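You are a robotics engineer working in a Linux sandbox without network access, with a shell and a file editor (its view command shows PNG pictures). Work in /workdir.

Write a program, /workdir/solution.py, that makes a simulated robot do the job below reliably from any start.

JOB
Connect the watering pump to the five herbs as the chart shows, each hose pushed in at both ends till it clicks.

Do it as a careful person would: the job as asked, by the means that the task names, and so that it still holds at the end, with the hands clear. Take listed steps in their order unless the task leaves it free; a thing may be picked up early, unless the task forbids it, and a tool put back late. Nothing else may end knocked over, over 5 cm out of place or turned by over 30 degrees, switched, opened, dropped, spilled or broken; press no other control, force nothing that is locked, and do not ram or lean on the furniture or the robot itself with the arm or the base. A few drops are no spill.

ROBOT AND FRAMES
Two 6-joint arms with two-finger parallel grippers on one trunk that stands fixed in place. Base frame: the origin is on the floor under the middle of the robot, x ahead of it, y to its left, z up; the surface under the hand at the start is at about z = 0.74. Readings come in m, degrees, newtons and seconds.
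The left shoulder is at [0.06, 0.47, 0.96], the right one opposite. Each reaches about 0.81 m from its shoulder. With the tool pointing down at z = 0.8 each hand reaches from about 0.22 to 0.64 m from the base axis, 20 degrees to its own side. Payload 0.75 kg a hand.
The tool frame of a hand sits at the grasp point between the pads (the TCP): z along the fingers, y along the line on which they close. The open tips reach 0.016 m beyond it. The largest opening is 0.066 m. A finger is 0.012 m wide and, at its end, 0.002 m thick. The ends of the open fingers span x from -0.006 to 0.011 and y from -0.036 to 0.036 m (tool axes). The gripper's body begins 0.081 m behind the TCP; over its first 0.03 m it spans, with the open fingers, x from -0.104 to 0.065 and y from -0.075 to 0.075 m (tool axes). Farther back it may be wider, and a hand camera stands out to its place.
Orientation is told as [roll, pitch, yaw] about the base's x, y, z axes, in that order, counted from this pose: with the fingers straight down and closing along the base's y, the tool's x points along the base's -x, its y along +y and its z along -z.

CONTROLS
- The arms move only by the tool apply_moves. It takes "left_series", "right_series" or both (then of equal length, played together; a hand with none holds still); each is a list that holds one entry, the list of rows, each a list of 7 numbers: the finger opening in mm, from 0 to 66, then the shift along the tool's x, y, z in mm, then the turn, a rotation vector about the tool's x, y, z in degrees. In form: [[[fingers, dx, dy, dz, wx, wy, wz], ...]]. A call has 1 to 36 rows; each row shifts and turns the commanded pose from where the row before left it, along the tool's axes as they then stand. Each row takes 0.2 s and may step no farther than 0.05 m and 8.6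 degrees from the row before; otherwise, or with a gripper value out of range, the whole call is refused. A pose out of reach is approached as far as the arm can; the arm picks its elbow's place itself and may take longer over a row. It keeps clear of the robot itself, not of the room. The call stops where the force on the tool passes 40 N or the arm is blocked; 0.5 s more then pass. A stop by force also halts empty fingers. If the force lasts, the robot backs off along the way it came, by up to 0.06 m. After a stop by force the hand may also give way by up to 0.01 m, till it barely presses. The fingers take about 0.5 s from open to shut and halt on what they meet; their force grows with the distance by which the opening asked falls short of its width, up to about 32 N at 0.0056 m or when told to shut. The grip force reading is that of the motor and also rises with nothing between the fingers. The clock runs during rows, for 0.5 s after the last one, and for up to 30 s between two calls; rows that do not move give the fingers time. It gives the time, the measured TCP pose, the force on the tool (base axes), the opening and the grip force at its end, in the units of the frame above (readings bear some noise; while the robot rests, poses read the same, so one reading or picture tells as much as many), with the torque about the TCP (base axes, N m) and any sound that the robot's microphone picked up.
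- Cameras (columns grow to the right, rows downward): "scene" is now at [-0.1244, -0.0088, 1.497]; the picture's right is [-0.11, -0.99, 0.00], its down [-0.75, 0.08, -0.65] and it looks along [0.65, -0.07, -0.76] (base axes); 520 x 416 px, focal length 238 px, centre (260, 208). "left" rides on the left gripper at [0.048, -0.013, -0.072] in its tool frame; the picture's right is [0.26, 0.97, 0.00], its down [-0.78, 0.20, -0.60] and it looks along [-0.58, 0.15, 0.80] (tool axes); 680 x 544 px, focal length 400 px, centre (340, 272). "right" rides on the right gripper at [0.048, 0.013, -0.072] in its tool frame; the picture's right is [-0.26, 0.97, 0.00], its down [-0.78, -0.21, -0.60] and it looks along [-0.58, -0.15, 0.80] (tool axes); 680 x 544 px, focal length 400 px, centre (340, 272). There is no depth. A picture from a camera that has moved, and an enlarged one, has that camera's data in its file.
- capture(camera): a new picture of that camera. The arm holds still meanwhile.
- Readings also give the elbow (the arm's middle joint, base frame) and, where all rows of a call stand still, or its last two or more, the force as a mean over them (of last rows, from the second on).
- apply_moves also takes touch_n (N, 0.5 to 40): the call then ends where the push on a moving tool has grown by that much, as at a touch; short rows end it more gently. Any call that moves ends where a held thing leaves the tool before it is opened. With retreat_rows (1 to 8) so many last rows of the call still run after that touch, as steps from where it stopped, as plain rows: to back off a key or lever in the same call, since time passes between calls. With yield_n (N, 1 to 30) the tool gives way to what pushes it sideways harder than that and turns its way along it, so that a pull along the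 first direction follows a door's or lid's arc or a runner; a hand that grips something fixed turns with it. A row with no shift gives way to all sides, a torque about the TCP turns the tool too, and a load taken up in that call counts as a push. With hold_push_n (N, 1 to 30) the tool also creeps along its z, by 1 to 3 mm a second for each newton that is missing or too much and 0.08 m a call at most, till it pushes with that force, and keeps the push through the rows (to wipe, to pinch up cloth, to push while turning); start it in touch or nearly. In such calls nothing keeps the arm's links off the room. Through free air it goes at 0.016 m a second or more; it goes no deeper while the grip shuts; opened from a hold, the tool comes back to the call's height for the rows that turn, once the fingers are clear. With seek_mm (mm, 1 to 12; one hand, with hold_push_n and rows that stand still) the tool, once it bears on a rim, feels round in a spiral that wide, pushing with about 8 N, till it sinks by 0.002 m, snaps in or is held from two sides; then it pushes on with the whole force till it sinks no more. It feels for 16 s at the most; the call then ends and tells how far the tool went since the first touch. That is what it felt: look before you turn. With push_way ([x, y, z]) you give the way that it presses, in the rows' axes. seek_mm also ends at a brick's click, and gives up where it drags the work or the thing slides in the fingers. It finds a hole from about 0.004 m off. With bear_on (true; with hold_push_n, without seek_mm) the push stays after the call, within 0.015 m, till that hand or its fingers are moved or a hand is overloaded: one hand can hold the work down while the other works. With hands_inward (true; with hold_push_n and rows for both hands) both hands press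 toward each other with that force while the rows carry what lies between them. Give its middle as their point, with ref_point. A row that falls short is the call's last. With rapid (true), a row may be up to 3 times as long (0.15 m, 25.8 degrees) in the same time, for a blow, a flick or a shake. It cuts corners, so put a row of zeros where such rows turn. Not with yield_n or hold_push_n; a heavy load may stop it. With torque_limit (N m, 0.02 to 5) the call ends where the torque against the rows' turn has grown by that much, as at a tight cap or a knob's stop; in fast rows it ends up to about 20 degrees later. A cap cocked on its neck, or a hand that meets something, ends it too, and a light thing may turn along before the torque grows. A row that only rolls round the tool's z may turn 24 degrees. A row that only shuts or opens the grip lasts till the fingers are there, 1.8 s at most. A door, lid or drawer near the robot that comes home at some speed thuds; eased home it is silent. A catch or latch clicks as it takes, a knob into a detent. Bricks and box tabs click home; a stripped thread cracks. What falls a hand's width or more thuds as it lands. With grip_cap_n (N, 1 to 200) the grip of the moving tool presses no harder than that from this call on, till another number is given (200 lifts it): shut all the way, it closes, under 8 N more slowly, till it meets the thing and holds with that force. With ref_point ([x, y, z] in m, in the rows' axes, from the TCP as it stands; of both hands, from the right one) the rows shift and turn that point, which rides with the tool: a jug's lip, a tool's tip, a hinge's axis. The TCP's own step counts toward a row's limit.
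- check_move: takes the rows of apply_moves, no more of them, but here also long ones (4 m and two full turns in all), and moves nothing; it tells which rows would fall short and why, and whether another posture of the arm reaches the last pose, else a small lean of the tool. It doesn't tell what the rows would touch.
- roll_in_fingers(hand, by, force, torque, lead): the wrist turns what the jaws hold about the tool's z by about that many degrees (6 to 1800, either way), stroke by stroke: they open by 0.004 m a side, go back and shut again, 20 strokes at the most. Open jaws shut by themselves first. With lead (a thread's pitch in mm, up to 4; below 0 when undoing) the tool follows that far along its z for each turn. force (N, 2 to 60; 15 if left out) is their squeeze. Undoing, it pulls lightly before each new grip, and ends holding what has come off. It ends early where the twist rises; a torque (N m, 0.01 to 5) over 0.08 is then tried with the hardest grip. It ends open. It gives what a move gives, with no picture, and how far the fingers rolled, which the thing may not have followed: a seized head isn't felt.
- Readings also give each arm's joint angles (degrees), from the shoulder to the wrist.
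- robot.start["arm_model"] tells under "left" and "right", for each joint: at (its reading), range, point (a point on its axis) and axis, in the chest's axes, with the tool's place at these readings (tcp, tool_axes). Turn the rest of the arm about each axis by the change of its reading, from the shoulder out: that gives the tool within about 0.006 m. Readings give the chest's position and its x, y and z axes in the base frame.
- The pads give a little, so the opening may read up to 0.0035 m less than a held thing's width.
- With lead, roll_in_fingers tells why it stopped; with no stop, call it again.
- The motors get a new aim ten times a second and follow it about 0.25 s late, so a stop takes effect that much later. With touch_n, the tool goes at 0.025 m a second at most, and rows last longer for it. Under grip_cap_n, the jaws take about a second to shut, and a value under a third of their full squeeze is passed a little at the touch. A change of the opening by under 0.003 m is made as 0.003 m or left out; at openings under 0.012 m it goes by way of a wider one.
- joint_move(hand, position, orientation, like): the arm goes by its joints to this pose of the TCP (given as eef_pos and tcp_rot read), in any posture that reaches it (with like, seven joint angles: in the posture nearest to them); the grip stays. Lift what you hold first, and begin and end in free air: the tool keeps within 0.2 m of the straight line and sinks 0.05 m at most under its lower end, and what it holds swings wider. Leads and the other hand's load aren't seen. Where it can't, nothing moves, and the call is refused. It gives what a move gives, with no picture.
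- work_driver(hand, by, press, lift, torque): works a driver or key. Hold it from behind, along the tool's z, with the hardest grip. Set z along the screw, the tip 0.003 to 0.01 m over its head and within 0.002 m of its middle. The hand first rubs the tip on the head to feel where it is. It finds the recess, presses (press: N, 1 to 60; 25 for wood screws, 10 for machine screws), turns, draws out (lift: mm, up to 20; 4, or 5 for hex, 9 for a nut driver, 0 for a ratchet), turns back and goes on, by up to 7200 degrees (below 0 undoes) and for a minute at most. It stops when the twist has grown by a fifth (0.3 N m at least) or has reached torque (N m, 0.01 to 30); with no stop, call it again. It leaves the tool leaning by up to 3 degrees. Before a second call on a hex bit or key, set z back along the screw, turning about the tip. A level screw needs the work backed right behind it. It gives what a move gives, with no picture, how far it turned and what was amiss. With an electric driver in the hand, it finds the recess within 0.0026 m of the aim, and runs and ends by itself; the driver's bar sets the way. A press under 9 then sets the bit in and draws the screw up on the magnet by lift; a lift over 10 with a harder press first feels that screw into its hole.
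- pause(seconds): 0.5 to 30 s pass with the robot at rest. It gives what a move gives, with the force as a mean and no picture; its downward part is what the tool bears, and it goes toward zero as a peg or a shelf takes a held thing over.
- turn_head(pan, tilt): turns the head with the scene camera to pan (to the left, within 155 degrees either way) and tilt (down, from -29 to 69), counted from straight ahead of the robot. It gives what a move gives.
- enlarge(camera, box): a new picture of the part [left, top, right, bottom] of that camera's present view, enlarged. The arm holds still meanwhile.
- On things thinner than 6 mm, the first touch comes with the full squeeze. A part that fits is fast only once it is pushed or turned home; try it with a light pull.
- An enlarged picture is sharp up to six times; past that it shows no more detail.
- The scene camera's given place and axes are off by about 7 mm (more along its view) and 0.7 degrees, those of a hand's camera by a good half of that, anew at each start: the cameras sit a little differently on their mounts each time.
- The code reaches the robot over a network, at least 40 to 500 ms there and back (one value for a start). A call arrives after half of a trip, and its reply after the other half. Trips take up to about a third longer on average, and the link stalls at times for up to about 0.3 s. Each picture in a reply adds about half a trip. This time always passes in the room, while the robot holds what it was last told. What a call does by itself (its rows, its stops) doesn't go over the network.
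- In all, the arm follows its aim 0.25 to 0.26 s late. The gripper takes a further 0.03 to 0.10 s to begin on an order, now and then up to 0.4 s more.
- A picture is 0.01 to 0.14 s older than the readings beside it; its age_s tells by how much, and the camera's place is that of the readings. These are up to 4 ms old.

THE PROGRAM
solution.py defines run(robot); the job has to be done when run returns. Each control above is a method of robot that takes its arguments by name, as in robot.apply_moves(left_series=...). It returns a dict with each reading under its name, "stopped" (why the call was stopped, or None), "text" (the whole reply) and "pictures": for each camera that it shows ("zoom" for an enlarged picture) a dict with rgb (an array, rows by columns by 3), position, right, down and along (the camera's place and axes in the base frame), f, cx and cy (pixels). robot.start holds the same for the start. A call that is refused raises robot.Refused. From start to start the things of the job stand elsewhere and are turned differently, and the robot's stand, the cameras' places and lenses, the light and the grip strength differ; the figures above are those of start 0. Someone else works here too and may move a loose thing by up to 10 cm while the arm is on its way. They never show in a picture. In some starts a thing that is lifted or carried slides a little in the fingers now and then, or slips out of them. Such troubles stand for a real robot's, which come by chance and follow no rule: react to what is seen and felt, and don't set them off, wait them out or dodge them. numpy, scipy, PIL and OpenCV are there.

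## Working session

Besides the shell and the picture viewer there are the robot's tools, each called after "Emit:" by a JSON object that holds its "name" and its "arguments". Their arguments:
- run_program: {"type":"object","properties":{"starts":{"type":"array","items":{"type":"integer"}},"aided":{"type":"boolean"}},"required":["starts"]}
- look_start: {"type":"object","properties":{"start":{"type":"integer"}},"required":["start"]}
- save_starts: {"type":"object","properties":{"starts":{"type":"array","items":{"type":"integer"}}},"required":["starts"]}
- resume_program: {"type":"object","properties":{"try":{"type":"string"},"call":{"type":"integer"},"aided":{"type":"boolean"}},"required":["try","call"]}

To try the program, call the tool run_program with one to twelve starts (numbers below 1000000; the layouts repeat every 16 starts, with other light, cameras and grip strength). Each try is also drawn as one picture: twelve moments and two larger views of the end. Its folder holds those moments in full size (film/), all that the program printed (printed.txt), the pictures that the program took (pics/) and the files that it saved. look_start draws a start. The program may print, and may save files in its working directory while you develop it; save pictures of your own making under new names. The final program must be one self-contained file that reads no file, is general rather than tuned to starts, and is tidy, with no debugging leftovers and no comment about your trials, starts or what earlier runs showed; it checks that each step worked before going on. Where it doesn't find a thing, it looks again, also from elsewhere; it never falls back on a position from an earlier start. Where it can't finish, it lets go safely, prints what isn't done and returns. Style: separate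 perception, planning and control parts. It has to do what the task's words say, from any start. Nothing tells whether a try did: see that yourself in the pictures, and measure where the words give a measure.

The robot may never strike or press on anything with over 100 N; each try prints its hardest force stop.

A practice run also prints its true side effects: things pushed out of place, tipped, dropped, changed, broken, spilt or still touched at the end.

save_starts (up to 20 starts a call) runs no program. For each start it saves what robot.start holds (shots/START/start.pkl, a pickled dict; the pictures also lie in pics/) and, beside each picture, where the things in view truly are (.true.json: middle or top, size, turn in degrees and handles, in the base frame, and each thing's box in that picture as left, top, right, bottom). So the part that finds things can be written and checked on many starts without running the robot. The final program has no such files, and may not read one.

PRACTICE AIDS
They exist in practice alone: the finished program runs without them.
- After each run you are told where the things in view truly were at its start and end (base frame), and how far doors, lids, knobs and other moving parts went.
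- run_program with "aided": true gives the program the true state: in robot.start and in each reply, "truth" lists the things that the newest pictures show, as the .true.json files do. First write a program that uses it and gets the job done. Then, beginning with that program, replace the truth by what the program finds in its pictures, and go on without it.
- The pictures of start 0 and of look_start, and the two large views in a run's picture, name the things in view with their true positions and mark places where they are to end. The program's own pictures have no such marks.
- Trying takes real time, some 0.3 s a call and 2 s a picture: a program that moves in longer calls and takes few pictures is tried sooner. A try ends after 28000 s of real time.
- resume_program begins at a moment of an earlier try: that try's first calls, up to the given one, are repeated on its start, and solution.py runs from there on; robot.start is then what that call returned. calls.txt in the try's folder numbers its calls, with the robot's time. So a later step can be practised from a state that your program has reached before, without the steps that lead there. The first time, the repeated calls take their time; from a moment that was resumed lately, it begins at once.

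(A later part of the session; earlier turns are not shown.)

```bash
cd /workdir/dev; cat src/00_head* src/10_model* src/60_plan*
```

```text
"""Connect the watering pump to the five herbs as the chart shows.

The hand cameras first calibrate both arms on the wood grain of the table, then
find the sockets and read the chart.  Each plug is picked up, measured between
the fingers, lined up with its socket and pushed in till it clicks.

Parts: geometry, arm model, perception, planning, control, the job.
Lengths are in metres and angles in radians unless a name says otherwise.
"""
import itertools
import re
from collections import Counter
from dataclasses import dataclass, field, replace
from functools import cached_property, partial

import cv2
import numpy as np
from scipy import ndimage
from scipy.cluster.hierarchy import fclusterdata
from scipy.optimize import least_squares, linear_sum_assignment
from scipy.spatial.transform import Rotation

HANDS = ("left", "right")
SIDE = {"left": 1.0, "right": -1.0}
OTHER = {"left": "right", "right": "left"}
AHEAD, LEFT, UP = np.eye(3)
TABLE_Z = 0.74

# A plug along its axis, counted from the middle of its body toward its tip.
BODY_HALF, BODY_R = 0.013, 0.008
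TIP_END, TIP_R = 0.025, 0.0035
CONE_END, CONE_R = -0.024, (0.005, 0.0032)
HOSE_LENGTH, HOSE_R = 0.51, 0.003
SEATED_DEPTH = TIP_END - BODY_HALF

# The fronts of the pump and the planters.
SOCKET_Z, SOCKET_R = TABLE_Z + 0.040, 0.0038
OUTLET_PITCH = 0.036
PUMP_MARGIN, PLANTER_MARGIN = 0.028, 0.052
FRONT_TOP, STEMS_TOP, LEAVES_TOP = TABLE_Z + 0.092, TABLE_Z + 0.160, TABLE_Z + 0.200
STEMS_BEHIND = 0.005
LABEL_RISE, LABEL_SIZE = 0.032, (0.080, 0.026)
NUMBER_RISE, NUMBER_SIZE = 0.026, (0.026, 0.028)

# The gripper in its tool axes: the corners of the finger on the side of +y when shut, at three levels,
# and the low and high corners of its rail, its motor, its bracket and its camera.
FINGER_END = np.array([0.0035, 0.0, 0.0164])
FINGER = np.array([[[-0.0015, 0.0, 0.0164], [0.0085, 0.0, 0.0164], [0.0085, 0.0017, 0.0164], [-0.0015, 0.0017, 0.0164]],
                   [[-0.025, 0.0057, -0.045], [0.025, 0.0057, -0.045], [0.025, 0.028, -0.045], [-0.025, 0.028, -0.045]],
                   [[-0.018, 0.006, -0.072], [0.018, 0.006, -0.072], [0.018, 0.028, -0.072], [-0.018, 0.028, -0.072]]])
GRIPPER_BOXES = np.array([[[-0.021, -0.076, -0.098], [0.018, 0.076, -0.072]],
                          [[-0.04, -0.03, -0.17], [0.03, 0.03, -0.098]],
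                          [[-0.104, -0.022, -0.135], [-0.04, 0.022, -0.098]],
                          [[0.042, -0.028, -0.09], [0.066, 0.028, -0.068]]])
WIDE_OPEN = 0.066

# The robot's own platform, just behind the table's edge.
PLATFORM_X, PLATFORM_Z = 0.17, 0.83


# =============================================================== geometry

DOWNWARD = np.diag([-1.0, 1.0, -1.0])


def unit(v):
    return v / np.linalg.norm(v, axis=-1, keepdims=True)


def turn(rotvec):
    """The rotation matrix of a rotation vector."""
    return cv2.Rodrigues(np.asarray(rotvec, float))[0]


def rotvec(matrix):
    return Rotation.from_matrix(matrix).as_rotvec()


def nearest_rotation(matrix):
    u, _, vt = np.linalg.svd(matrix)
    return u @ vt


def tool_rotation(roll_deg, pitch_deg, yaw_deg):
    """The tool's axes (as columns) for an orientation as the robot tells it."""
    return Rotation.from_euler("xyz", [roll_deg, pitch_deg, yaw_deg], degrees=True).as_matrix() @ DOWNWARD


def heading(yaw):
    return np.array([np.cos(yaw), np.sin(yaw), 0.0])


def grid(*axes):
    return np.array(list(itertools.product(*axes)))


def yaw_of(direction):
    return float(np.arctan2(direction[1], direction[0]))


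@dataclass
class Pose:
    p: np.ndarray
    R: np.ndarray

    def to_world(self, points):
        return np.asarray(points) @ self.R.T + self.p

    def to_local(self, points):
        return (np.asarray(points) - self.p) @ self.R

    def shifted(self, shift):
        return Pose(self.p + shift, self.R)

    def moved(self, shift):
        """Shifted along its own axes."""
        return Pose(self.to_world(shift), self.R)

    def __matmul__(self, other):
        return Pose(self.to_world(other.p), self.R @ other.R)

    def inverse(self):
        return Pose(-self.p @ self.R, self.R.T)

    def angle_to(self, other):
        return np.linalg.norm(rotvec(self.R.T @ other.R))

    def near(self, other, distance, angle):
        return np.linalg.norm(other.p - self.p) < distance and self.angle_to(other) < angle

    def toward(self, other, share):
        """The pose that lies this share of the way to another."""
        return Pose(self.p + share * (other.p - self.p), self.R @ turn(share * rotvec(self.R.T @ other.R)))

    def steps_to(self, other, step, step_turn):
        count = int(np.ceil(max(np.linalg.norm(other.p - self.p) / step, self.angle_to(other) / step_turn, 1)))
        return [self.toward(other, (i + 1) / count) for i in range(count)]


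# ============================================================== arm model

JOINTS = [0, 1, 3, 4, 5, 6]


def camera_pose(picture):
    axes = np.stack([picture["right"], picture["down"], picture["along"]], axis=1)
    return Pose(np.array(picture["position"], float), nearest_rotation(axes))


def twist(q):
    """How far the wrist's two rolling joints together turn the hand."""
    return q[3] + q[5]


class ArmModel:
    """One arm's kinematics, both as its motors read it and as it truly stands.

    `error` holds what the readings leave out: six joint offsets, the tilt and
    shift of the arm's foot, the shift and turn of the camera on its mount, and
    the shift of the fingers.
    """
    OFFSET, FOOT_TILT, FOOT_SHIFT, CAMERA_SHIFT, CAMERA_TURN, FINGER_SHIFT = (
        slice(0, 6), slice(6, 8), slice(8, 11), slice(11, 14), slice(14, 17), slice(17, 20))
    ERROR_SPREAD = np.array([0.035] * 6 + [0.008] * 2 + [0.0015] * 3 + [0.004] * 3 + [0.007] * 3 + [0.001] * 3)
    EASY_REACH, LIMIT_MARGIN, LEAST_BEND, MOST_TWIST = 0.585, np.radians(4), np.radians(9), np.radians(168)

    def __init__(self, start, hand):
        told = start["arm_model"][hand]
        chest = np.array(start["chest position"], float)
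        self.hand = hand
        self.home = np.radians(told["at"])[JOINTS]
        self.limits = np.radians(told["range"])[JOINTS]
        self.points = np.array(told["point"])[JOINTS] + chest
        self.axes = unit(np.array(told["axis"])[JOINTS])
        self.tool = Pose(told["tcp"] + chest, nearest_rotation(np.array(told["tool_axes"]).T))
        camera = camera_pose(start["pictures"][hand])
        self.mount = Pose(self.tool.to_local(camera.p), self.tool.R.T @ camera.R)
        self.error = np.zeros(len(self.ERROR_SPREAD))

    def chain(self, q):
        """The tool's pose as read, and a point on each joint's axis, and these axes."""
        rotation, shift = np.eye(3), np.zeros(3)
        points, axes = np.empty((6, 3)), np.empty((6, 3))
        for i in range(6):
            points[i], axes[i] = rotation @ self.points[i] + shift, rotation @ self.axes[i]
            rotation = rotation @ turn(self.axes[i] * (q[i] - self.home[i]))
            shift = points[i] - rotation @ self.points[i]
        return Pose(rotation @ self.tool.p + shift, rotation @ self.tool.R), points, axes

    def read_pose(self, q):
        return self.chain(q)[0]

    def jacobian(self, q):
        pose, points, axes = self.chain(q)
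        return np.vstack([np.cross(axes, pose.p - points).T, axes.T])

    def solve_read(self, goal, seed, damping=1e-6):
        """The joint readings nearest to `seed` at which the tool reads `goal`."""
        q = np.array(seed, float)
        for _ in range(25):
            pose, points, axes = self.chain(q)
            miss = np.r_[goal.p - pose.p, rotvec(goal.R @ pose.R.T)]
            if np.abs(miss).max() < 2e-6:
                break
            jac = np.vstack([np.cross(axes, pose.p - points).T, axes.T])
            step = np.linalg.solve(jac.T @ jac + damping * np.eye(6), jac.T @ miss)
            q += step * min(1.0, 0.3 / max(np.abs(step).max(), 1e-9))
        return q

    def foot(self):
        tilt = turn(np.r_[self.error[self.FOOT_TILT], 0.0])
        return Pose(self.points[1] - tilt @ self.points[1] + self.error[self.FOOT_SHIFT], tilt)

    def true_pose(self, q):
        pose, foot = self.read_pose(q + self.error[self.OFFSET]), self.foot()
        return Pose(foot.to_world(pose.to_world(self.error[self.FINGER_SHIFT])), foot.R @ pose.R)

    def solve_true(self, goal, seed):
        """The joint readings nearest to `seed` at which the tool truly stands at `goal`."""
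        foot, offset = self.foot(), self.error[self.OFFSET]
        place = foot.to_local(goal.to_world(-self.error[self.FINGER_SHIFT]))
        return self.solve_read(Pose(place, foot.R.T @ goal.R), seed + offset) - offset

    def place_point(self, q, point_of, place):
        """Turn the first three joints till a point of the arm is at a place."""
        q = np.array(q, float)
        for _ in range(20):
            pose, points, axes = self.chain(q)
            point = point_of(pose, points)
            if np.linalg.norm(place - point) < 1e-4:
                break
            jac = np.cross(axes[:3], point - points[:3]).T
            step = np.linalg.solve(jac.T @ jac + 1e-5 * np.eye(3), jac.T @ (place - point))
            q[:3] += step * min(1.0, 0.4 / np.abs(step).max())
        return q

    def wrist(self, tool):
        return tool.to_world(self.tool.to_local(self.points[4]))

    def stretch(self, tool):
        return float(np.linalg.norm(self.wrist(tool) - self.points[1]))

    def posture(self, goal):
        """The joint readings, with the elbow up and the wrist bent down, for a true pose; None out of easy reach."""
        wrist = self.wrist(goal)
        out = wrist - self.points[1]
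        if self.stretch(goal) > self.EASY_REACH or np.hypot(*out[:2]) < 0.15:
            return None
        swing = (yaw_of(out) - yaw_of(self.points[4] - self.points[1])) * np.sign(self.axes[0, 2])
        q = self.place_point(np.r_[self.home[0] + swing, 0.6, 1.6, 0, 0, 0], lambda _, points: points[4], wrist)
        straight, _, axes = self.chain(q)
        frame = nearest_rotation(np.stack([axes[3], axes[4], np.cross(axes[3], axes[4])], axis=1))
        bend = Rotation.from_matrix(frame.T @ goal.R @ straight.R.T @ frame).as_euler("XYX")
        q[3:] = bend * [1, 1, np.sign(axes[3] @ axes[5])]
        q = self.solve_true(goal, q - self.error[self.OFFSET])
        within = (q > self.limits[:, 0] + self.LIMIT_MARGIN) & (q < self.limits[:, 1] - self.LIMIT_MARGIN)
        reached = np.linalg.norm(self.true_pose(q).p - goal.p) < 1e-3
        return q if reached and within.all() and q[4] > self.LEAST_BEND and abs(twist(q)) < self.MOST_TWIST else None

    def path(self, start, end, step):
        """Postures from one to another: the tool goes straight while the wrist's joints turn evenly."""
        first, last = self.read_pose(start), self.read_pose(end)
        turned = max(np.abs(end - start).max(), first.angle_to(last))
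        count = int(np.ceil(max(np.linalg.norm(last.p - first.p) / step, turned / np.radians(7), 1)))
        return [self.place_point(start + share * (end - start), lambda pose, _: pose.p,
                                 first.p + share * (last.p - first.p))
                for share in np.arange(1, count) / count] + [end]

    def true_mount(self):
        place = self.mount.p + self.error[self.CAMERA_SHIFT] - self.error[self.FINGER_SHIFT]
        return Pose(place, turn(self.error[self.CAMERA_TURN]) @ self.mount.R)

    def true_camera(self, q):
        tool, mount = self.true_pose(q), self.true_mount()
        return Pose(tool.to_world(mount.p), tool.R @ mount.R)

    def joints_of_picture(self, picture, seed):
        camera = camera_pose(picture)
        rotation = camera.R @ self.mount.R.T
        return self.solve_read(Pose(camera.p - rotation @ self.mount.p, rotation), seed, damping=1e-4)



# =============================================================== planning

PICK_OPENING, NEAR_OPENING, RELEASE_OPENING, LENGTHWISE_OPENING = 0.027, 0.019, 0.023, 0.036
PUSHING_TILTS = (27, 22)
HOVER = np.array([0.015, 0.0, -0.07])
STANDOFF = 0.036
SELF_MARGIN = 0.007
# A seated hose stands out stiffly from its socket and overhangs this much of the table.
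OVERHANG_LENGTH, OVERHANG_HALF_WIDTH = 0.11, 0.05
HOSE_ROOT = np.linspace([-0.036, 0, 0], [-0.075, 0, -0.006], 9)


def edge_points(corners, spacing):
    """Points along the lines between all the corners."""
    return np.vstack([np.linspace(a, b, int(np.linalg.norm(b - a) / spacing) + 2)
                      for a, b in itertools.combinations(corners, 2) if np.linalg.norm(b - a) > 1e-6])


FINGER_CLOUD = np.vstack([edge_points(FINGER[:, corner], 0.004) for corner in range(4)])
HOUSING_CLOUD = np.vstack([edge_points(grid(*box.T), 0.025) for box in GRIPPER_BOXES])


def both_fingers(points, opening):
    opened = points + opening / 2 * LEFT
    return np.vstack([opened, opened * [1, -1, 1]])


def box_distance(points, low, high):
    beyond = np.maximum(low - points, points - high)
    return float((np.linalg.norm(np.maximum(beyond, 0), axis=1) + np.minimum(beyond.max(axis=1), 0)).min())


def gripper_points(tool, opening):
    return tool.to_world(np.vstack([both_fingers(FINGER_CLOUD, opening), HOUSING_CLOUD]))


def fingers_distance(points, opening):
    """How far points, in the tool's axes, keep from the fingers and the room between them."""
    x, y, z = points.T
    back, front, side = (np.interp(z, FINGER[::-1, 0, 2], FINGER[::-1, corner, axis])
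                         for corner, axis in ((0, 0), (1, 0), (2, 1)))
    return float(np.max([back - x, x - front, np.abs(y) - side - opening / 2, z - FINGER_END[2]], axis=0).min())


def platform_distance(points):
    return box_distance(points, np.array([-1, -1, 0]), np.array([PLATFORM_X, 1, PLATFORM_Z]))


def plug_distance(points, pose):
    local = pose.to_local(points)
    across = np.hypot(local[:, 1], local[:, 2])
    body = np.hypot(np.maximum(np.abs(local[:, 0]) - BODY_HALF, 0), np.maximum(across - BODY_R, 0))
    ends = np.hypot(np.maximum(np.abs(local[:, 0]) - TIP_END, 0), np.maximum(across - TIP_R, 0))
    return float(np.minimum(body, ends).min())


@dataclass
class Bench:
    """What is known to stand and lie on the table."""
    outlets: list
    herbs: list
    chart: dict = field(default_factory=dict)
    loose: list = field(default_factory=list)
    seated: dict = field(default_factory=dict)

    def front_gap(self, places):
        """How far before the nearest front each place lies."""
        gaps = []
        for socket in self.outlets + self.herbs:
            local = socket.pose.to_local(places)
            gaps.append(np.hypot(np.maximum(-local[..., 0], 0), np.maximum(np.abs(local[..., 1]) - socket.margin, 0)))
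        return np.min(gaps, axis=0)

    def floor(self, places):
        """Whether a plug could lie at each place."""
        return (places[..., 0] > PLATFORM_X) & (self.front_gap(places) > 0.002)

    def note(self, plugs):
        """Take in plugs that were just seen; each replaces the nearest one that is too many or too close."""
< truncated lines 363-376 >
...se if plug.colour == colour),
                   key=lambda plug: side * plug.pose.p[1], default=None)

    def mate(self, colour, socket):
        """The socket for the other end of a hose."""
        return next(end for end in self.chart[colour] if end is not socket)

    def open_ends(self):
        """The colours and sockets that the chart asks for and that are not joined yet."""
        return [(colour, socket) for colour, ends in self.chart.items() for socket in ends if socket not in self.seated]

    def anchor(self, colour):
        """Where the hose of this colour leaves a socket, if it does."""
        return next((socket.plug_pose(SEATED_DEPTH).to_world(CONE_END * AHEAD)
                     for socket, seated in self.seated.items() if seated == colour), None)

    def exposed(self, plug):
        """Whether a plug lies where a nudge would send it over the table's edge or against a front."""
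        return plug is not None and (plug.pose.p[0] < PLATFORM_X + 0.055 or self.front_gap(plug.pose.p) < 0.045)

    def in_the_way(self, plug, colour, socket):
        """Whether joining a hose to a socket would make another plug hard to take."""
        if plug is None or plug is self.plug_for(colour, socket):
            return False
        ahead, aside, _ = socket.pose.to_local(plug.pose.p)
        overhung = ahead > -OVERHANG_LENGTH and abs(aside) < OVERHANG_HALF_WIDTH
        return overhung or (plug.colour == colour and self.exposed(plug))

    def clearance(self, tool, opening, but=None, top=FRONT_TOP):
        """How far the gripper keeps from the platform, the fronts up to a height, the herbs, and all plugs but one."""
        points = gripper_points(tool, opening)
        gaps = [platform_distance(points)]
        blocks = [(socket, 0.0, top) for socket in self.outlets + self.herbs]
        for socket, behind, height in blocks + [(herb, STEMS_BEHIND, STEMS_TOP) for herb in self.herbs]:
            if np.linalg.norm((socket.pose.p - tool.p)[:2]) < 0.3:
                gaps.append(box_distance(socket.pose.to_local(points), np.array([behind, -socket.margin - 0.002, -1]),
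                                         np.array([0.2, socket.margin + 0.002, height - SOCKET_Z])))
        gaps += [fingers_distance(tool.to_local(socket.pose.to_world(HOSE_ROOT)), opening) - HOSE_R
                 for socket in self.seated if np.linalg.norm(socket.pose.p - tool.p) < 0.15]
        plugs = [plug.pose for plug in self.loose if plug is not but]
        plugs += [socket.plug_pose(SEATED_DEPTH) for socket in self.seated]
        return min(gaps + [plug_distance(points, pose) for pose in plugs if np.linalg.norm(pose.p - tool.p) < 0.12])


def strain(model, tool):
    """How awkward a pose is for an arm: zero when easy, infinite when out of reach."""
    q = model.posture(tool)
    if q is None:
        return np.inf
    return max(0.0, model.stretch(tool) - 0.54) / 0.03 + max(0.0, 25 - np.degrees(q[4])) / 8


def crowding(gap):
    return np.inf if gap < 0.0015 else max(0.0, 0.008 - gap) / 0.003


@dataclass
class Grasp:
    """A way to take a lying plug: the hand tilted toward its tip, turned about the upright, and rolled about its axis."""
    hand: str
    tilt_deg: float
    roll_deg: float
    yaw_deg: float = 0.0
    along: float = 0.0
    depth: float = 0.0055
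    opening: float = PICK_OPENING

    @property
    def lengthwise(self):
        return abs(self.yaw_deg) == 90

    def fits(self, width):
        """Whether the shut fingers hold just the plug's body at this width."""
        return 1.6 < width / BODY_HALF < 2.1 if self.lengthwise else 1.6 < width / BODY_R < 2.02

    def tool(self, plug_pose, opening=None):
        """The tool's pose with the fingers as far down the plug's sides as the table lets them at an opening."""
        rotation = plug_pose.R @ turn(np.radians(self.roll_deg) * AHEAD) @ tool_rotation(0, -self.tilt_deg, self.yaw_deg)
        tool = Pose(plug_pose.to_world(self.along * AHEAD), rotation).moved([0, 0, self.depth] - FINGER_END)
        lowest = tool.to_world(both_fingers(FINGER[0], opening or self.opening))[:, 2].min()
        spare = np.interp(abs(self.roll_deg), [18, 32], [0.0012, 0.0])
        return tool.moved([0, 0, min(0.0, (TABLE_Z + spare - lowest) / rotation[2, 2])])

    def held(self, plug_pose):
        """The plug's pose in the tool's axes once it is taken."""
        rolled = Pose(plug_pose.p, plug_pose.R @ turn(np.radians(self.roll_deg) * AHEAD))
        return self.tool(plug_pose, 2 * BODY_R).inverse() @ rolled

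    def cost(self, model, bench, plug):
        tool = self.tool(plug.pose)
        cost = crowding(bench.clearance(tool, self.opening, but=plug)) + (self.roll_deg / 12) ** 2
        for pose in (tool, tool.moved(HOVER)):
            cost += strain(model, pose) / 2 if np.isfinite(cost) else 0.0
        if np.isfinite(cost):
            as_read = model.read_pose(model.posture(tool))
            cost += crowding(platform_distance(gripper_points(as_read, self.opening)) - SELF_MARGIN)
        return cost


def best_roll(model, bench, socket, held, but=None):
    """The cost of pushing a held plug into a socket, and the roll about its axis that is best for this."""
    options, lever = [(np.inf, 0.0)], abs(socket.pose.to_local(model.points[1])[1])
    for roll in np.radians([0, 8, -8, 16, -16, 24, -24, 32, -32]):
        seated, before = (socket.plug_pose(depth, roll) @ held.inverse() for depth in (SEATED_DEPTH, -STANDOFF))
        cost = (roll / 0.3) ** 2 + max(0.0, lever - 0.45) / 0.03
        if cost < min(options)[0]:
            cost += crowding(bench.clearance(seated, RELEASE_OPENING, but) + 0.002)
            options.append((cost + max(strain(model, seated), strain(model, before)), roll))
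    return min(options)


def approach(model, socket, held, roll, depth):
    """The tool's pose with a held plug's tip at a depth in a socket, or before it.

    The way curves in from one side, so that even the first joint keeps turning one way.
    """
    tool = socket.plug_pose(depth, roll) @ held.inverse()
    side = np.sign((model.wrist(socket.plug_pose(0.0, roll) @ held.inverse()) - model.points[1]) @ socket.pose.R[:, 1])
    return tool.shifted(side * 0.008 * (min(depth, 0.0) / STANDOFF) ** 2 * socket.pose.R[:, 1])


def fit_to_push(held):
    """Whether a plug sits in the fingers so that it can be pushed into a socket."""
    tilt_deg = np.degrees(np.arctan2(held.R[2, 0], -held.R[0, 0]))
    along, _, depth = held.to_local(FINGER_END) * [1, 1, -1]
    return abs(held.R[1, 0]) < 0.5 and 16 < tilt_deg < 40 and -0.009 < along < 0.007 and -0.001 < abs(depth) < 0.012


def direct_grasps(models, bench, plug, socket):
    """The grasps with which a plug can go straight on into a socket, each with its cost, the best first."""
    options = []
    for hand, tilt in itertools.product(HANDS, PUSHING_TILTS):
        push = best_roll(models[hand], bench, socket, Grasp(hand, tilt, 0).held(plug.pose), but=plug)[0]
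        for roll in (0, 10, -10, 18, -18) if np.isfinite(push) else ():
            grasp = Grasp(hand, tilt, roll)
            options.append((push + grasp.cost(models[hand], bench, plug) + (PUSHING_TILTS[0] - tilt) / 5, grasp))
    return sorted((option for option in options if np.isfinite(option[0])), key=lambda option: option[0])


def ranked(models, bench, plug, grasps):
    """Those of the grasps that can work, each with its cost, the best first."""
    options = [(grasp.cost(models[grasp.hand], bench, plug) + 2.5 * grasp.lengthwise + (grasp.yaw_deg == 180), grasp)
               for grasp in grasps]
    return sorted((option for option in options if np.isfinite(option[0])), key=lambda option: option[0])


def rough_grasps(models, bench, plug):
    """The grasps that are good enough to lay a plug elsewhere.

    Some take its body by the two ends, above the tip and the hose; these need no room beside it.
    """
    across = itertools.product(HANDS, (25, 12, 0, -12), (0, 12, -12, 22, -22, 32, -32), (0, 180))
    lengthwise = itertools.product(HANDS, (12, 22, 30), (0,), (90, -90))
    return ranked(models, bench, plug, [Grasp(*way) for way in across]
                  + [Grasp(*way, depth=-TIP_R, opening=LENGTHWISE_OPENING) for way in lengthwise])


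def hose_grasps(models, bench, piece):
    ways = itertools.product(HANDS, (12,), (0, 12, -12, 22, -22), (0, 180))
    return ranked(models, bench, piece, (Grasp(*way, depth=BODY_R, opening=NEAR_OPENING) for way in ways))[:3]


def resting_place(models, bench, hand, q, held, plug, socket, onward):
    """The tool's pose to lay a held plug, from a posture, where it is easy to take on to its socket; or None.

    `onward` tells how much it counts to get nearer to the socket, against staying near.
    """
    anchor, places = bench.anchor(plug.colour), []
    others = np.array([other.pose.p for other in bench.loose if other is not plug] + [np.zeros(3)])
    for x, y, yaw in grid(np.arange(0.28, 0.46, 0.025), np.arange(-0.5, 0.5, 0.025), np.radians([0, 25, -25, 50, -50])):
        pose = lying([x, y, TABLE_Z + BODY_R + 0.001], yaw_of(plug.axis) + yaw)
        room = np.linalg.norm(others - pose.p, axis=1).min()
        if room > 0.045 and bench.front_gap(pose.p) > OVERHANG_LENGTH + 0.005 and (
                anchor is None or np.linalg.norm(anchor - pose.p) < HOSE_LENGTH - 0.06):
            way = np.linalg.norm(pose.p - plug.pose.p) + onward * np.linalg.norm(pose.p - socket.pose.p)
            places.append((way / 0.04 + abs(yaw) * 2 + max(0.0, 0.08 - room) / 0.015, pose))
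    pushers = [other for other in HANDS if np.isfinite(best_roll(
        models[other], bench, socket, Grasp(other, PUSHING_TILTS[0], 0).held(plug.pose), but=plug)[0])]
    options = []
    for cost, pose in sorted(places, key=lambda place: place[0])[:150]:
        if options and cost > min(option[0] for option in options):
            break
        laid = Plug(plug.colour, pose, 1.0)
        tool = pose @ held.inverse()
        cost += strain(models[hand], tool) + crowding(bench.clearance(tool, LENGTHWISE_OPENING, but=plug))
        if np.isfinite(cost) and abs(twist(models[hand].posture(tool)) - twist(q)) < np.pi:
            retakes = [Grasp(other, PUSHING_TILTS[0], 0).cost(models[other], bench, laid) for other in pushers]
            options.append((cost + 2 * min(retakes + [6.0]), tool))
    return min(options, key=lambda option: option[0])[1] if options else None


def pieces_to_tug(bench, pieces, end, missed):
    """The pieces of a hose by which to draw its end, the nearest first; near a socket it hangs in the air."""
    def fit(piece):
        place, anchor = piece.pose.p, bench.anchor(piece.colour)
        return (0.04 < np.linalg.norm(place - end) < 0.4 and (anchor is None or np.linalg.norm(place - anchor) > 0.08)
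                and all(np.linalg.norm(place - other) > 0.025 for other in missed))

    return sorted(filter(fit, pieces), key=lambda piece: np.linalg.norm(piece.pose.p - end))


def tug_shift(bench, piece, end):
    """How to move a piece of a hose so that its end, which lies at a place, is drawn toward the open table."""
    place, anchor = piece.pose.p, bench.anchor(piece.colour)
    middle, away = (PLATFORM_X + bench.outlets[0].pose.p[0]) / 2, (place - end) * [1, 1, 0]
    goal = place + np.clip(middle - place[0], -0.1, 0.1) * AHEAD + min(0.1, 0.3 * np.linalg.norm(away)) * unit(away)
    if anchor is not None:
        reach = min(np.linalg.norm(place - anchor) + 0.04, HOSE_LENGTH - 0.05)
        goal -= max(0.0, np.linalg.norm(goal - anchor) - reach) * unit((goal - anchor) * [1, 1, 0])
    goal[0] = np.clip(goal[0], PLATFORM_X + 0.09, 2 * middle - PLATFORM_X - 0.08)
    return goal - place


def route(model, bench, start, goal, opening, step):
    """Postures from one to a pose, by a way high enough to keep clear; None if there is none."""
    end = model.posture(goal)
    if end is None:
        return None

    def gap(q):
        return bench.clearance(model.true_pose(q), opening, top=LEAVES_TOP)

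    ways = []
    for lift in (0.0, 0.03, 0.06, 0.1, 0.15):
        stops = [start]
        for pose in (model.true_pose(start), goal) if lift else ():
            stops.append(model.posture(pose.shifted(lift * (UP + 0.5 * np.sign(0.33 - pose.p[0]) * AHEAD))))
        stops = [q for q in stops if q is not None] + [end]
        way = [q for first, last in zip(stops, stops[1:]) for q in model.path(first, last, step)]
        ways.append((min(map(gap, way)), way))
        if ways[-1][0] >= min(0.015, gap(start) - 0.002, gap(end) - 0.002):
            return way
    return max(ways, key=lambda option: option[0])[1]


def viewpoints(model, bench, place, distance, slopes, orientations):
    """Poses of the tool from which its camera sees a place clear of the fingers, at these slopes from its axis."""
    sight = model.true_mount().to_world(distance * unit(np.array([SIDE[model.hand] * slopes[0], slopes[1], 1.0])))
    for orientation in orientations:
        rotation = tool_rotation(*orientation)
        tool = Pose(place - rotation @ sight, rotation)
        if np.isfinite(strain(model, tool)) and bench.clearance(tool, WIDE_OPEN, top=LEAVES_TOP) > 0.015:
            yield tool


def likely_place(bench, colour, socket):
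    """Where the loose plug for a socket is likeliest to lie."""
    known, anchor = bench.plug_for(colour, socket), bench.anchor(colour)
    place = known.pose.p if known else socket.pose.to_world([-0.12, 0, TABLE_Z - SOCKET_Z])
    if anchor is not None and np.linalg.norm(place - anchor) > HOSE_LENGTH:
        place = (anchor + HOSE_LENGTH * unit(place - anchor)) * [1, 1, 0] + TABLE_Z * UP
    return place


def search_places(bench, colour, socket):
    """Where to look for a plug, the likeliest place first."""
    likely, anchor = likely_place(bench, colour, socket), bench.anchor(colour)
    spread = grid([0.25, bench.outlets[0].pose.p[0] - 0.07], np.arange(-0.525, 0.55, 0.15), [TABLE_Z])
    spread = [place for place in spread if anchor is None or np.linalg.norm(place - anchor) < HOSE_LENGTH + 0.1]
    return [likely] + sorted(spread, key=lambda place: np.linalg.norm(place - likely))


def next_ends(bench):
    """The open ends in a good order.

    A hose that is begun is finished first. Then come the hoses that lie nearest to the fronts, before
    others hang over them; and of each hose first an exposed end, else the one that drags its other plug less.
    """
    def rank(end):
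        colour, socket = end
        plugs = [plug for plug in bench.loose if plug.colour == colour]
        own = bench.plug_for(colour, socket)
        drag = sum(np.linalg.norm(plug.pose.p - socket.pose.p) for plug in plugs if plug is not own)
        nearest = min((bench.front_gap(plug.pose.p) for plug in plugs), default=1.0)
        return bench.anchor(colour) is None, nearest, colour, not bench.exposed(own), drag

    return sorted(bench.open_ends(), key=rank)
```

```bash
cd /workdir/dev; cat src/70_control* ; sed -n 1,200p src/80_job*
```

```text
# ================================================================ control

class Setback(Exception):
    """A step did not work out."""


class Impasse(Setback):
    """A step cannot work out as long as things lie as they do."""


def pose_of(reading, hand):
    return Pose(np.array(reading[hand + "_eef_pos"], float), tool_rotation(*reading[hand + "_tcp_rot"]))


class Arm:
    """Brings one hand to true poses, in spite of its soft and sticky joints.

    A joint rests below its aim by its `sag`, and stays behind by half its `slack` more, whichever way it goes.
    """
    STIFFNESS = np.array([80.0, 215.0, 215.0, 84.0, 160.0, 9.5])
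    USUAL_SLACK = np.radians([0.4, 1.2, 0.8, 0.1, 0.1, 0.1])
    FIRST_JOINT_TORQUE = 8.0

    def __init__(self, robot, model):
        self.robot, self.model, self.hand = robot, model, model.hand
        self.opening, self.bias = WIDE_OPEN, np.zeros(3)
        self.sag, self.slack, self.way = np.zeros(6), self.USUAL_SLACK, np.zeros(6)
        self.held, self.clicked = None, False
        self.note(robot.start)
        self.take_command()

    def call(self, control, **arguments):
        """Use one of the robot's controls, and listen for a plug that snaps home or pops out."""
        try:
            reply = getattr(self.robot, control)(**arguments)
        except self.robot.Refused as refusal:
            raise Setback(f"the robot refused: {refusal}") from refusal
        for sound in re.findall("snap|pop", " ".join(re.findall("heard.*", reply["text"]))):
            self.clicked = sound == "snap"
        odd(control, reply)  #DBG
        return reply

    def note(self, reading):
        self.reading = reading
        angles = np.radians(reading[self.hand + "_joint angles"])[JOINTS]
        self.q = self.model.solve_read(pose_of(reading, self.hand).shifted(self.bias), angles, damping=1e-4)
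        self.width = reading[self.hand + "_grip_width"]

    def take_command(self):
        self.command, self.aim = self.model.read_pose(self.q), self.q

    @property
    def pose(self):
        return self.model.true_pose(self.q)

    def rows(self, poses):
        """The rows that lead the command through poses (None stands still), as fine as the robot takes them; and their end."""
        rows, at = [], self.command
        for pose in poses:
            pose = pose or at
            shift = np.round(1000 * at.to_local(pose.p), 1)
            turned = np.round(np.degrees(rotvec(at.R.T @ pose.R)), 2)
            rows.append([1000 * self.opening, *shift.tolist(), *turned.tolist()])
            at = at @ Pose(shift / 1000, turn(np.radians(turned)))
        return rows, at

    def play(self, aims, rest=0):
        """Send the joints' aim through these postures, then wait some rows."""
        poses = [self.command]
        for aim in aims:
            poses += poses[-1].steps_to(self.model.read_pose(aim), 0.045, np.radians(8))
        poses = poses[1:] + [None] * rest
        for first in range(0, len(poses), 36):
            rows, end = self.rows(poses[first:first + 36])
            self.note(self.call("apply_moves", **{self.hand + "_series": [rows]}))
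            if self.reading["stopped"]:
                dbg("STOP", self.hand, self.pose.p * 1000, self.reading[self.hand + "_wrist_force"], self.width)  #DBG
                self.take_command()
                raise Setback(f"the {self.hand} arm stopped: {self.reading['stopped']}")
            self.command, self.aim = end, self.model.solve_read(end, aims[-1] if aims else self.aim)

    @property
    def lag(self):
        return self.sag + self.way * self.slack / 2

    def lever(self):
        return np.linalg.norm(self.model.jacobian(self.q)[:3], axis=0) + 0.03

    def learn_sag(self, before):
        """Correct the sag by what the joints show that moved or fell behind; small misses are mostly jitter."""
        miss, lever = self.aim - self.q - self.lag, self.lever()
        telling = (self.way * (self.q - before) * lever > 0.0005) | (self.way * miss > 0)
        self.sag = self.sag + telling * miss * np.minimum(1.0, 0.35 + np.abs(miss) * lever / 0.004)

    def measure_slack(self):
        lags, middle = [], self.aim
        for way in (1, -1):
            for degrees in (1.5, 2.0, 2.5):
                self.play([middle + way * np.radians(degrees)], rest=1)
                lags.append(way * (self.aim - self.q))
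        dbg("slack", np.round(np.degrees(2 * np.mean(lags, axis=0)), 2).tolist())  #DBG
        self.slack = np.clip(2 * np.mean(lags, axis=0), 0.5 * self.USUAL_SLACK, 2 * self.USUAL_SLACK)

    def can_follow(self, postures):
        """Whether the robot would go through these postures without meeting itself."""
        rows, _ = self.rows(self.model.read_pose(q + self.sag) for q in postures)
        reply = self.call("check_move", **{self.hand + "_series": [rows]})
        dbg("check", reply["text"][:300]) if "every row is in reach" not in reply["text"] else 0  #DBG
        return "every row is in reach" in reply["text"]

    def follow(self, postures):
        """Travel through postures."""
        before = ([self.q] + postures)[-2]
        self.way = np.sign(postures[-1] - before)
        lags = np.linspace(self.aim - self.q, self.lag, len(postures) + 1)[1:]
        self.play([q + lag for q, lag in zip(postures, lags)])
        lag = self.aim - self.q
        self.sag = np.clip(self.sag, lag - self.slack / 2, lag + self.slack / 2)
        self.learn_sag(np.where(np.abs(postures[-1] - before) > self.slack, before, self.q))

    def glide(self, goal, step=0.006):
        """Go straight to a near pose, with each joint aimed past its slack."""
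        before = self.q
        wanted = self.model.solve_true(goal, before)
        self.way = np.where(np.abs(wanted - before) * self.lever() > 0.0012, np.sign(wanted - before), self.way)
        self.play([q + self.lag for q in self.model.path(before, wanted, step)], rest=1)
        self.learn_sag(before)

    def settle(self, goal, within, rounds=4):
        for _ in range(rounds):
            self.glide(goal)
            dbg("  settle", self.pose.to_local(goal.p) * 1000)  #DBG
            if np.linalg.norm(self.pose.p - goal.p) < within:
                break

    def press(self, goal, force, point):
        """Aim at a pose, and so far past it that a force acts at a point.

        What would overload the first joint is taken off it by pressing a little to one side as well.
        """
        wanted = self.model.solve_true(goal, self.q)
        torques, sideways = (self.model.jacobian(wanted).T @ np.r_[f, np.cross(point - goal.p, f)] for f in (force, LEFT))
        excess = torques[0] - np.clip(torques[0], -self.FIRST_JOINT_TORQUE, self.FIRST_JOINT_TORQUE)
        torques -= excess / sideways[0] * sideways
        self.play(list(np.linspace(self.aim, wanted + self.lag + torques / self.STIFFNESS, 4)[1:]))

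    def relax(self):
        """Stop pressing on what the hand touches."""
        for _ in range(2):
            self.play([(self.aim + self.q + self.sag) / 2, self.q + self.sag], rest=1)

    def grip(self, opening):
        self.opening = opening
        self.play([], rest=4)

    def look(self):
        picture = self.call("capture", camera=self.hand)
        view = View(self.model, picture["pictures"][self.hand], self.q, self.width)
        view.truth = picture.get("truth")  #DBG
        self.bias = self.model.read_pose(view.q).p - pose_of(self.reading, self.hand).p
        self.q = view.q
        return view


# ================================================================ the job

# Places and orientations of the left hand; the right hand takes their mirror images.
PARKED = ((0.30, 0.42, 1.02), (0, 0, 0))
SURVEY = (((0.30, 0.10, 0.98), (0, 0, -15)), ((0.28, 0.05, 0.90), (-10, -20, 10)), ((0.28, 0.22, 0.90), (15, -20, -20)),
          ((0.30, 0.25, 0.90), (0, -10, 90)), ((0.30, 0.15, 0.95), (0, 10, 50)), ((0.36, 0.12, 0.98), (0, 30, 0)),
          ((0.36, 0.38, 0.98), (0, 30, 0)), ((0.30, 0.47, 0.96), (0, -10, 0)), ((0.30, 0.36, 0.98), (0, 0, 0)))
REACHING_OUT = ((0.36, 0.12, 0.92), (0, -20, 0))

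# Ways to look at a place: the distance, the slopes from the camera's axis, and the hand's orientations to choose from.
AT_TABLE = (0.26, (0, -0.12), ((0, 20, 0), (0, 10, 40), (0, 10, -40), (0, 0, 0), (0, 0, 80), (0, 0, -80), (0, -15, 0)))
AT_FRONT = (0.24, (0, -0.25), ((0, -15, 0), (0, -15, 25), (0, -15, -25), (0, -30, 0), (0, 0, 0)))
AT_CHART = ((0.58, (0.15, -0.33), grid([0], (-45, -38, -52), (0, 15, -15))),
            (0.58, (0.05, 0.1), grid([0], (-24, -17, -31), (0, 15, -15))))
# Where to look for the chart behind the pump: so far to the left of its middle outlet.
CHART_SIDES = (0.0, -0.08, 0.08, -0.18, 0.18, 0.0)

APPROACH_GAPS, LOOKING_GAPS = (STANDOFF, 0.025, 0.016, 0.010, 0.006, 0.003), (STANDOFF, 0.016)
ENTRY_OFFSETS_MM = ((0, 0), (0, 0), (0, 1.2), (0, -1.2), (1.4, 0), (-1.4, 0))
PUSH_FORCES = (5, 11, 16, 20, 23, 26, 29)
SECOND_PUSH_FORCES = PUSH_FORCES + (32, 35)
# Where to take a plug, along it and below its axis: at first, and after each further setback in a row.
GRIP_VARIANTS = ((0, 0.0055), (0.003, 0.004), (-0.004, 0.003))
STEPS_IN_A_ROUND, ROUNDS, TIME_LIMIT = 7, 4, 6000


def mirrored(hand, place, orientation):
    side = SIDE[hand]
    return Pose(np.multiply(place, [1, side, 1]), tool_rotation(*np.multiply(orientation, [side, 1, side])))


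class Job:
    def __init__(self, robot):
        self.models = {hand: ArmModel(robot.start, hand) for hand in HANDS}
        self.arms = {hand: Arm(robot, self.models[hand]) for hand in HANDS}
        self.bench = Bench([], [])
        self.parked, self.visited, self.put_by = set(), set(), set()
        self.rounds, self.blocked, self.missed = Counter(), [], []

    @property
    def time(self):
        return max(arm.reading["time"] for arm in self.arms.values())

    # ------------------------------------------------------------ moving about

    def travel(self, arm, goal, step=0.035):
        way = route(arm.model, self.bench, arm.q, goal, arm.width, step)
        if way is None:
            raise Setback(f"the {arm.hand} hand cannot reach there")
        self.parked.discard(arm.hand)
        arm.follow(way)

    def park(self, hand):
        if hand not in self.parked:
            self.travel(self.arms[hand], mirrored(hand, *PARKED))
            self.parked.add(hand)

    def use(self, hand):
        """The arm of this hand, with the other one out of its way."""
        self.park(OTHER[hand])
        return self.arms[hand]

    def withdraw(self, arm):
        """Draw the fingers back along themselves."""
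        start = arm.pose
        arm.glide(start.moved([0, 0, -0.012]))
        arm.glide(start.moved([0, 0, -0.07]), step=0.015)

    # ------------------------------------------------------------ looking

    def views_of(self, place, way, count=1):
        """Look at a place from so many sides, one after the other."""
        hands = HANDS if place[1] > 0 else HANDS[::-1]
        tools = ((hand, tool) for hand in hands for tool in viewpoints(self.models[hand], self.bench, place, *way))
        for hand, tool in itertools.islice(tools, count):
            arm = self.use(hand)
            arm.opening = WIDE_OPEN
            self.travel(arm, tool)
            yield arm.look()

    def survey(self):
        """Look all over the table, calibrate the arms and find the sockets and plugs; gives the views."""
        calibration, views = Calibration(self.models), []
        for shift in ((0, 0, 0), (0, 0.07, 0.02), (0.02, -0.04, 0.04)):
            fresh = []
            for hand in HANDS:
                arm, own = self.use(hand), []
                for place, orientation in SURVEY:
                    self.travel(arm, mirrored(hand, np.add(place, shift), orientation))
                    own.append(arm.look())
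                self.travel(arm, mirrored(hand, *REACHING_OUT))
                arm.measure_slack()
                calibration.add_fingers(own)
                fresh += own
            for view in fresh:
                calibration.add_grain(view, 0.06)
            views += fresh
            miss = calibration.solve()
            self.bench = Bench(*find_sockets(views))
            dbg("calibration %.2f" % (miss * 1000), "sockets", len(self.bench.outlets), len(self.bench.herbs))  #DBG
            if miss < 0.0012 and len(self.bench.outlets) == len(self.bench.herbs) == len(HOSE_COLOURS):
                for view in views:
                    self.bench.note(plugs_in(view, self.bench))
                return views
        raise Setback("the pump and the five herbs are not in sight")

    def study_chart(self, views):
        """Read the chart, and the signs over the sockets that it refers to."""
        bench, charts = self.bench, []
        for count, side in enumerate(CHART_SIDES):
            signs = {**read_numbers(bench.outlets, views), **read_labels(bench.herbs, views)}
            for socket, sign in signs.items():
                if len(sign) <= count // 2:
                    views += self.views_of(socket.pose.p + LABEL_RISE * UP, AT_FRONT, count // 2 + 1)
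            numbers, labels = read_numbers(bench.outlets, views), read_labels(bench.herbs, views)
            for way in AT_CHART:
                charts += self.views_of(bench.outlets[2].pose.to_world([0.3, side, 0.09]), way)
                [keep("chart", view) for view in charts[-1:]]  #DBG
                bench.chart = read_chart(charts, numbers, labels)
                if bench.chart:
                    dbg("chart", len(charts), {c: (bench.outlets.index(a), bench.herbs.index(b)) for c, (a, b) in bench.chart.items()})  #DBG
                    return
        raise Setback("the chart cannot be read")

    def locate(self, colour, socket):
        """Look for the loose plug that is to go into a socket."""
        for count, place in enumerate(search_places(self.bench, colour, socket)):
            for view in self.views_of(place, AT_TABLE, 1 + self.rounds[socket] if count else 3):
                seen = plugs_in(view, self.bench)
                self.bench.note(seen)
                keep("locate", view, colour=colour)  #DBG
                dbg("locate", colour, place * 1000, [(p.colour[:3], *(p.pose.p[:2] * 1000).astype(int).tolist(), round(p.quality, 2)) for p in seen])  #DBG
                wanted = self.bench.plug_for(colour, socket)
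                fresh = [plug for plug in self.bench.loose if plug.colour == colour and plug in seen]
                if wanted in fresh or (fresh and count > 4):
                    return wanted if wanted in fresh else fresh[0]
        raise Impasse(f"no loose {colour} plug is in sight")

    def depth_in(self, colour, socket, views):
        """How deep a plug of this colour sits in a socket, or None; looks anew unless earlier views show it home."""
        around = socket.plug_pose(SEATED_DEPTH).to_world(np.vstack([BODY, CONE]))
        depths = []
        for view in itertools.chain(views[-1:], self.views_of(around.mean(axis=0), AT_FRONT, 3)):
            views.append(view)
            keep("socket", view, colour=colour, socket=socket.pose)  #DBG
            depth = depth_in_socket(view, colour, socket) if view.shows(around) else None
            if depth is not None:
                depths.append(depth)
                if depth > SEATED_DEPTH - 0.002:
                    break
        return max(depths, default=None)

    def check_hold(self, arm):
        """Look how the plug now sits in the fingers; gives the view."""
        view = arm.look()
        seen = fit_held_plug(view, arm.held.colour, arm.held.pose)
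        keep("held", view, colour=seen.colour, held=seen.pose)  #DBG
        dbg("held", held_text(seen.pose), "q %.2f" % seen.quality, "w", arm.width, true_plug(view, seen.colour, (view.tool @ seen.pose).p))  #DBG
        if arm.width < 1.4 * BODY_R or seen.quality < 0.1:
            raise Setback(f"the {seen.colour} plug is not between the fingers")
        arm.held = seen
        return view

    # ------------------------------------------------------------ handling plugs

    def feasible(self, options, plug):
        """The first of the grasps that was not blocked before and that the robot can reach, or None."""
        for _, grasp in options[:40]:
            tool = grasp.tool(plug.pose)
            if any(hand == grasp.hand and tool.near(other, 0.01, np.radians(7)) for hand, other in self.blocked):
                continue
            arm = self.use(grasp.hand)
            if abs(arm.width - grasp.opening) > 0.003:
                arm.grip(grasp.opening)
            above, down = arm.model.posture(tool.moved(HOVER)), arm.model.posture(tool)
            beyond = arm.model.solve_true(tool.shifted([-0.004, 0, -0.003]), down)
            if arm.can_follow(arm.model.path(arm.q, above, 0.1)[-30:] + [down, beyond]):
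                return grasp
        return None

    def descend(self, arm, tool, back):
        """Go down along the fingers till they are so far back from a pose, and note it if they cannot."""
        goal = tool.moved([0, 0, -back])
        try:
            arm.glide(tool.moved([0, 0, -max(back, 0.003)]), step=0.015)
            if not back:
                arm.settle(goal, within=0.0018, rounds=3)
                dbg("down", arm.pose.to_local(goal.p) * 1000)  #DBG
            if np.abs(arm.pose.to_local(goal.p)).max() > 0.0045 + back:
                raise Setback(f"the {arm.hand} hand does not get down there")
        except Setback:
            self.blocked.append((arm.hand, tool))
            raise

    def hover(self, grasp, plug):
        """Bring a hand over a plug, ready for a grasp; gives the arm."""
        arm = self.use(grasp.hand)
        arm.opening = grasp.opening
```

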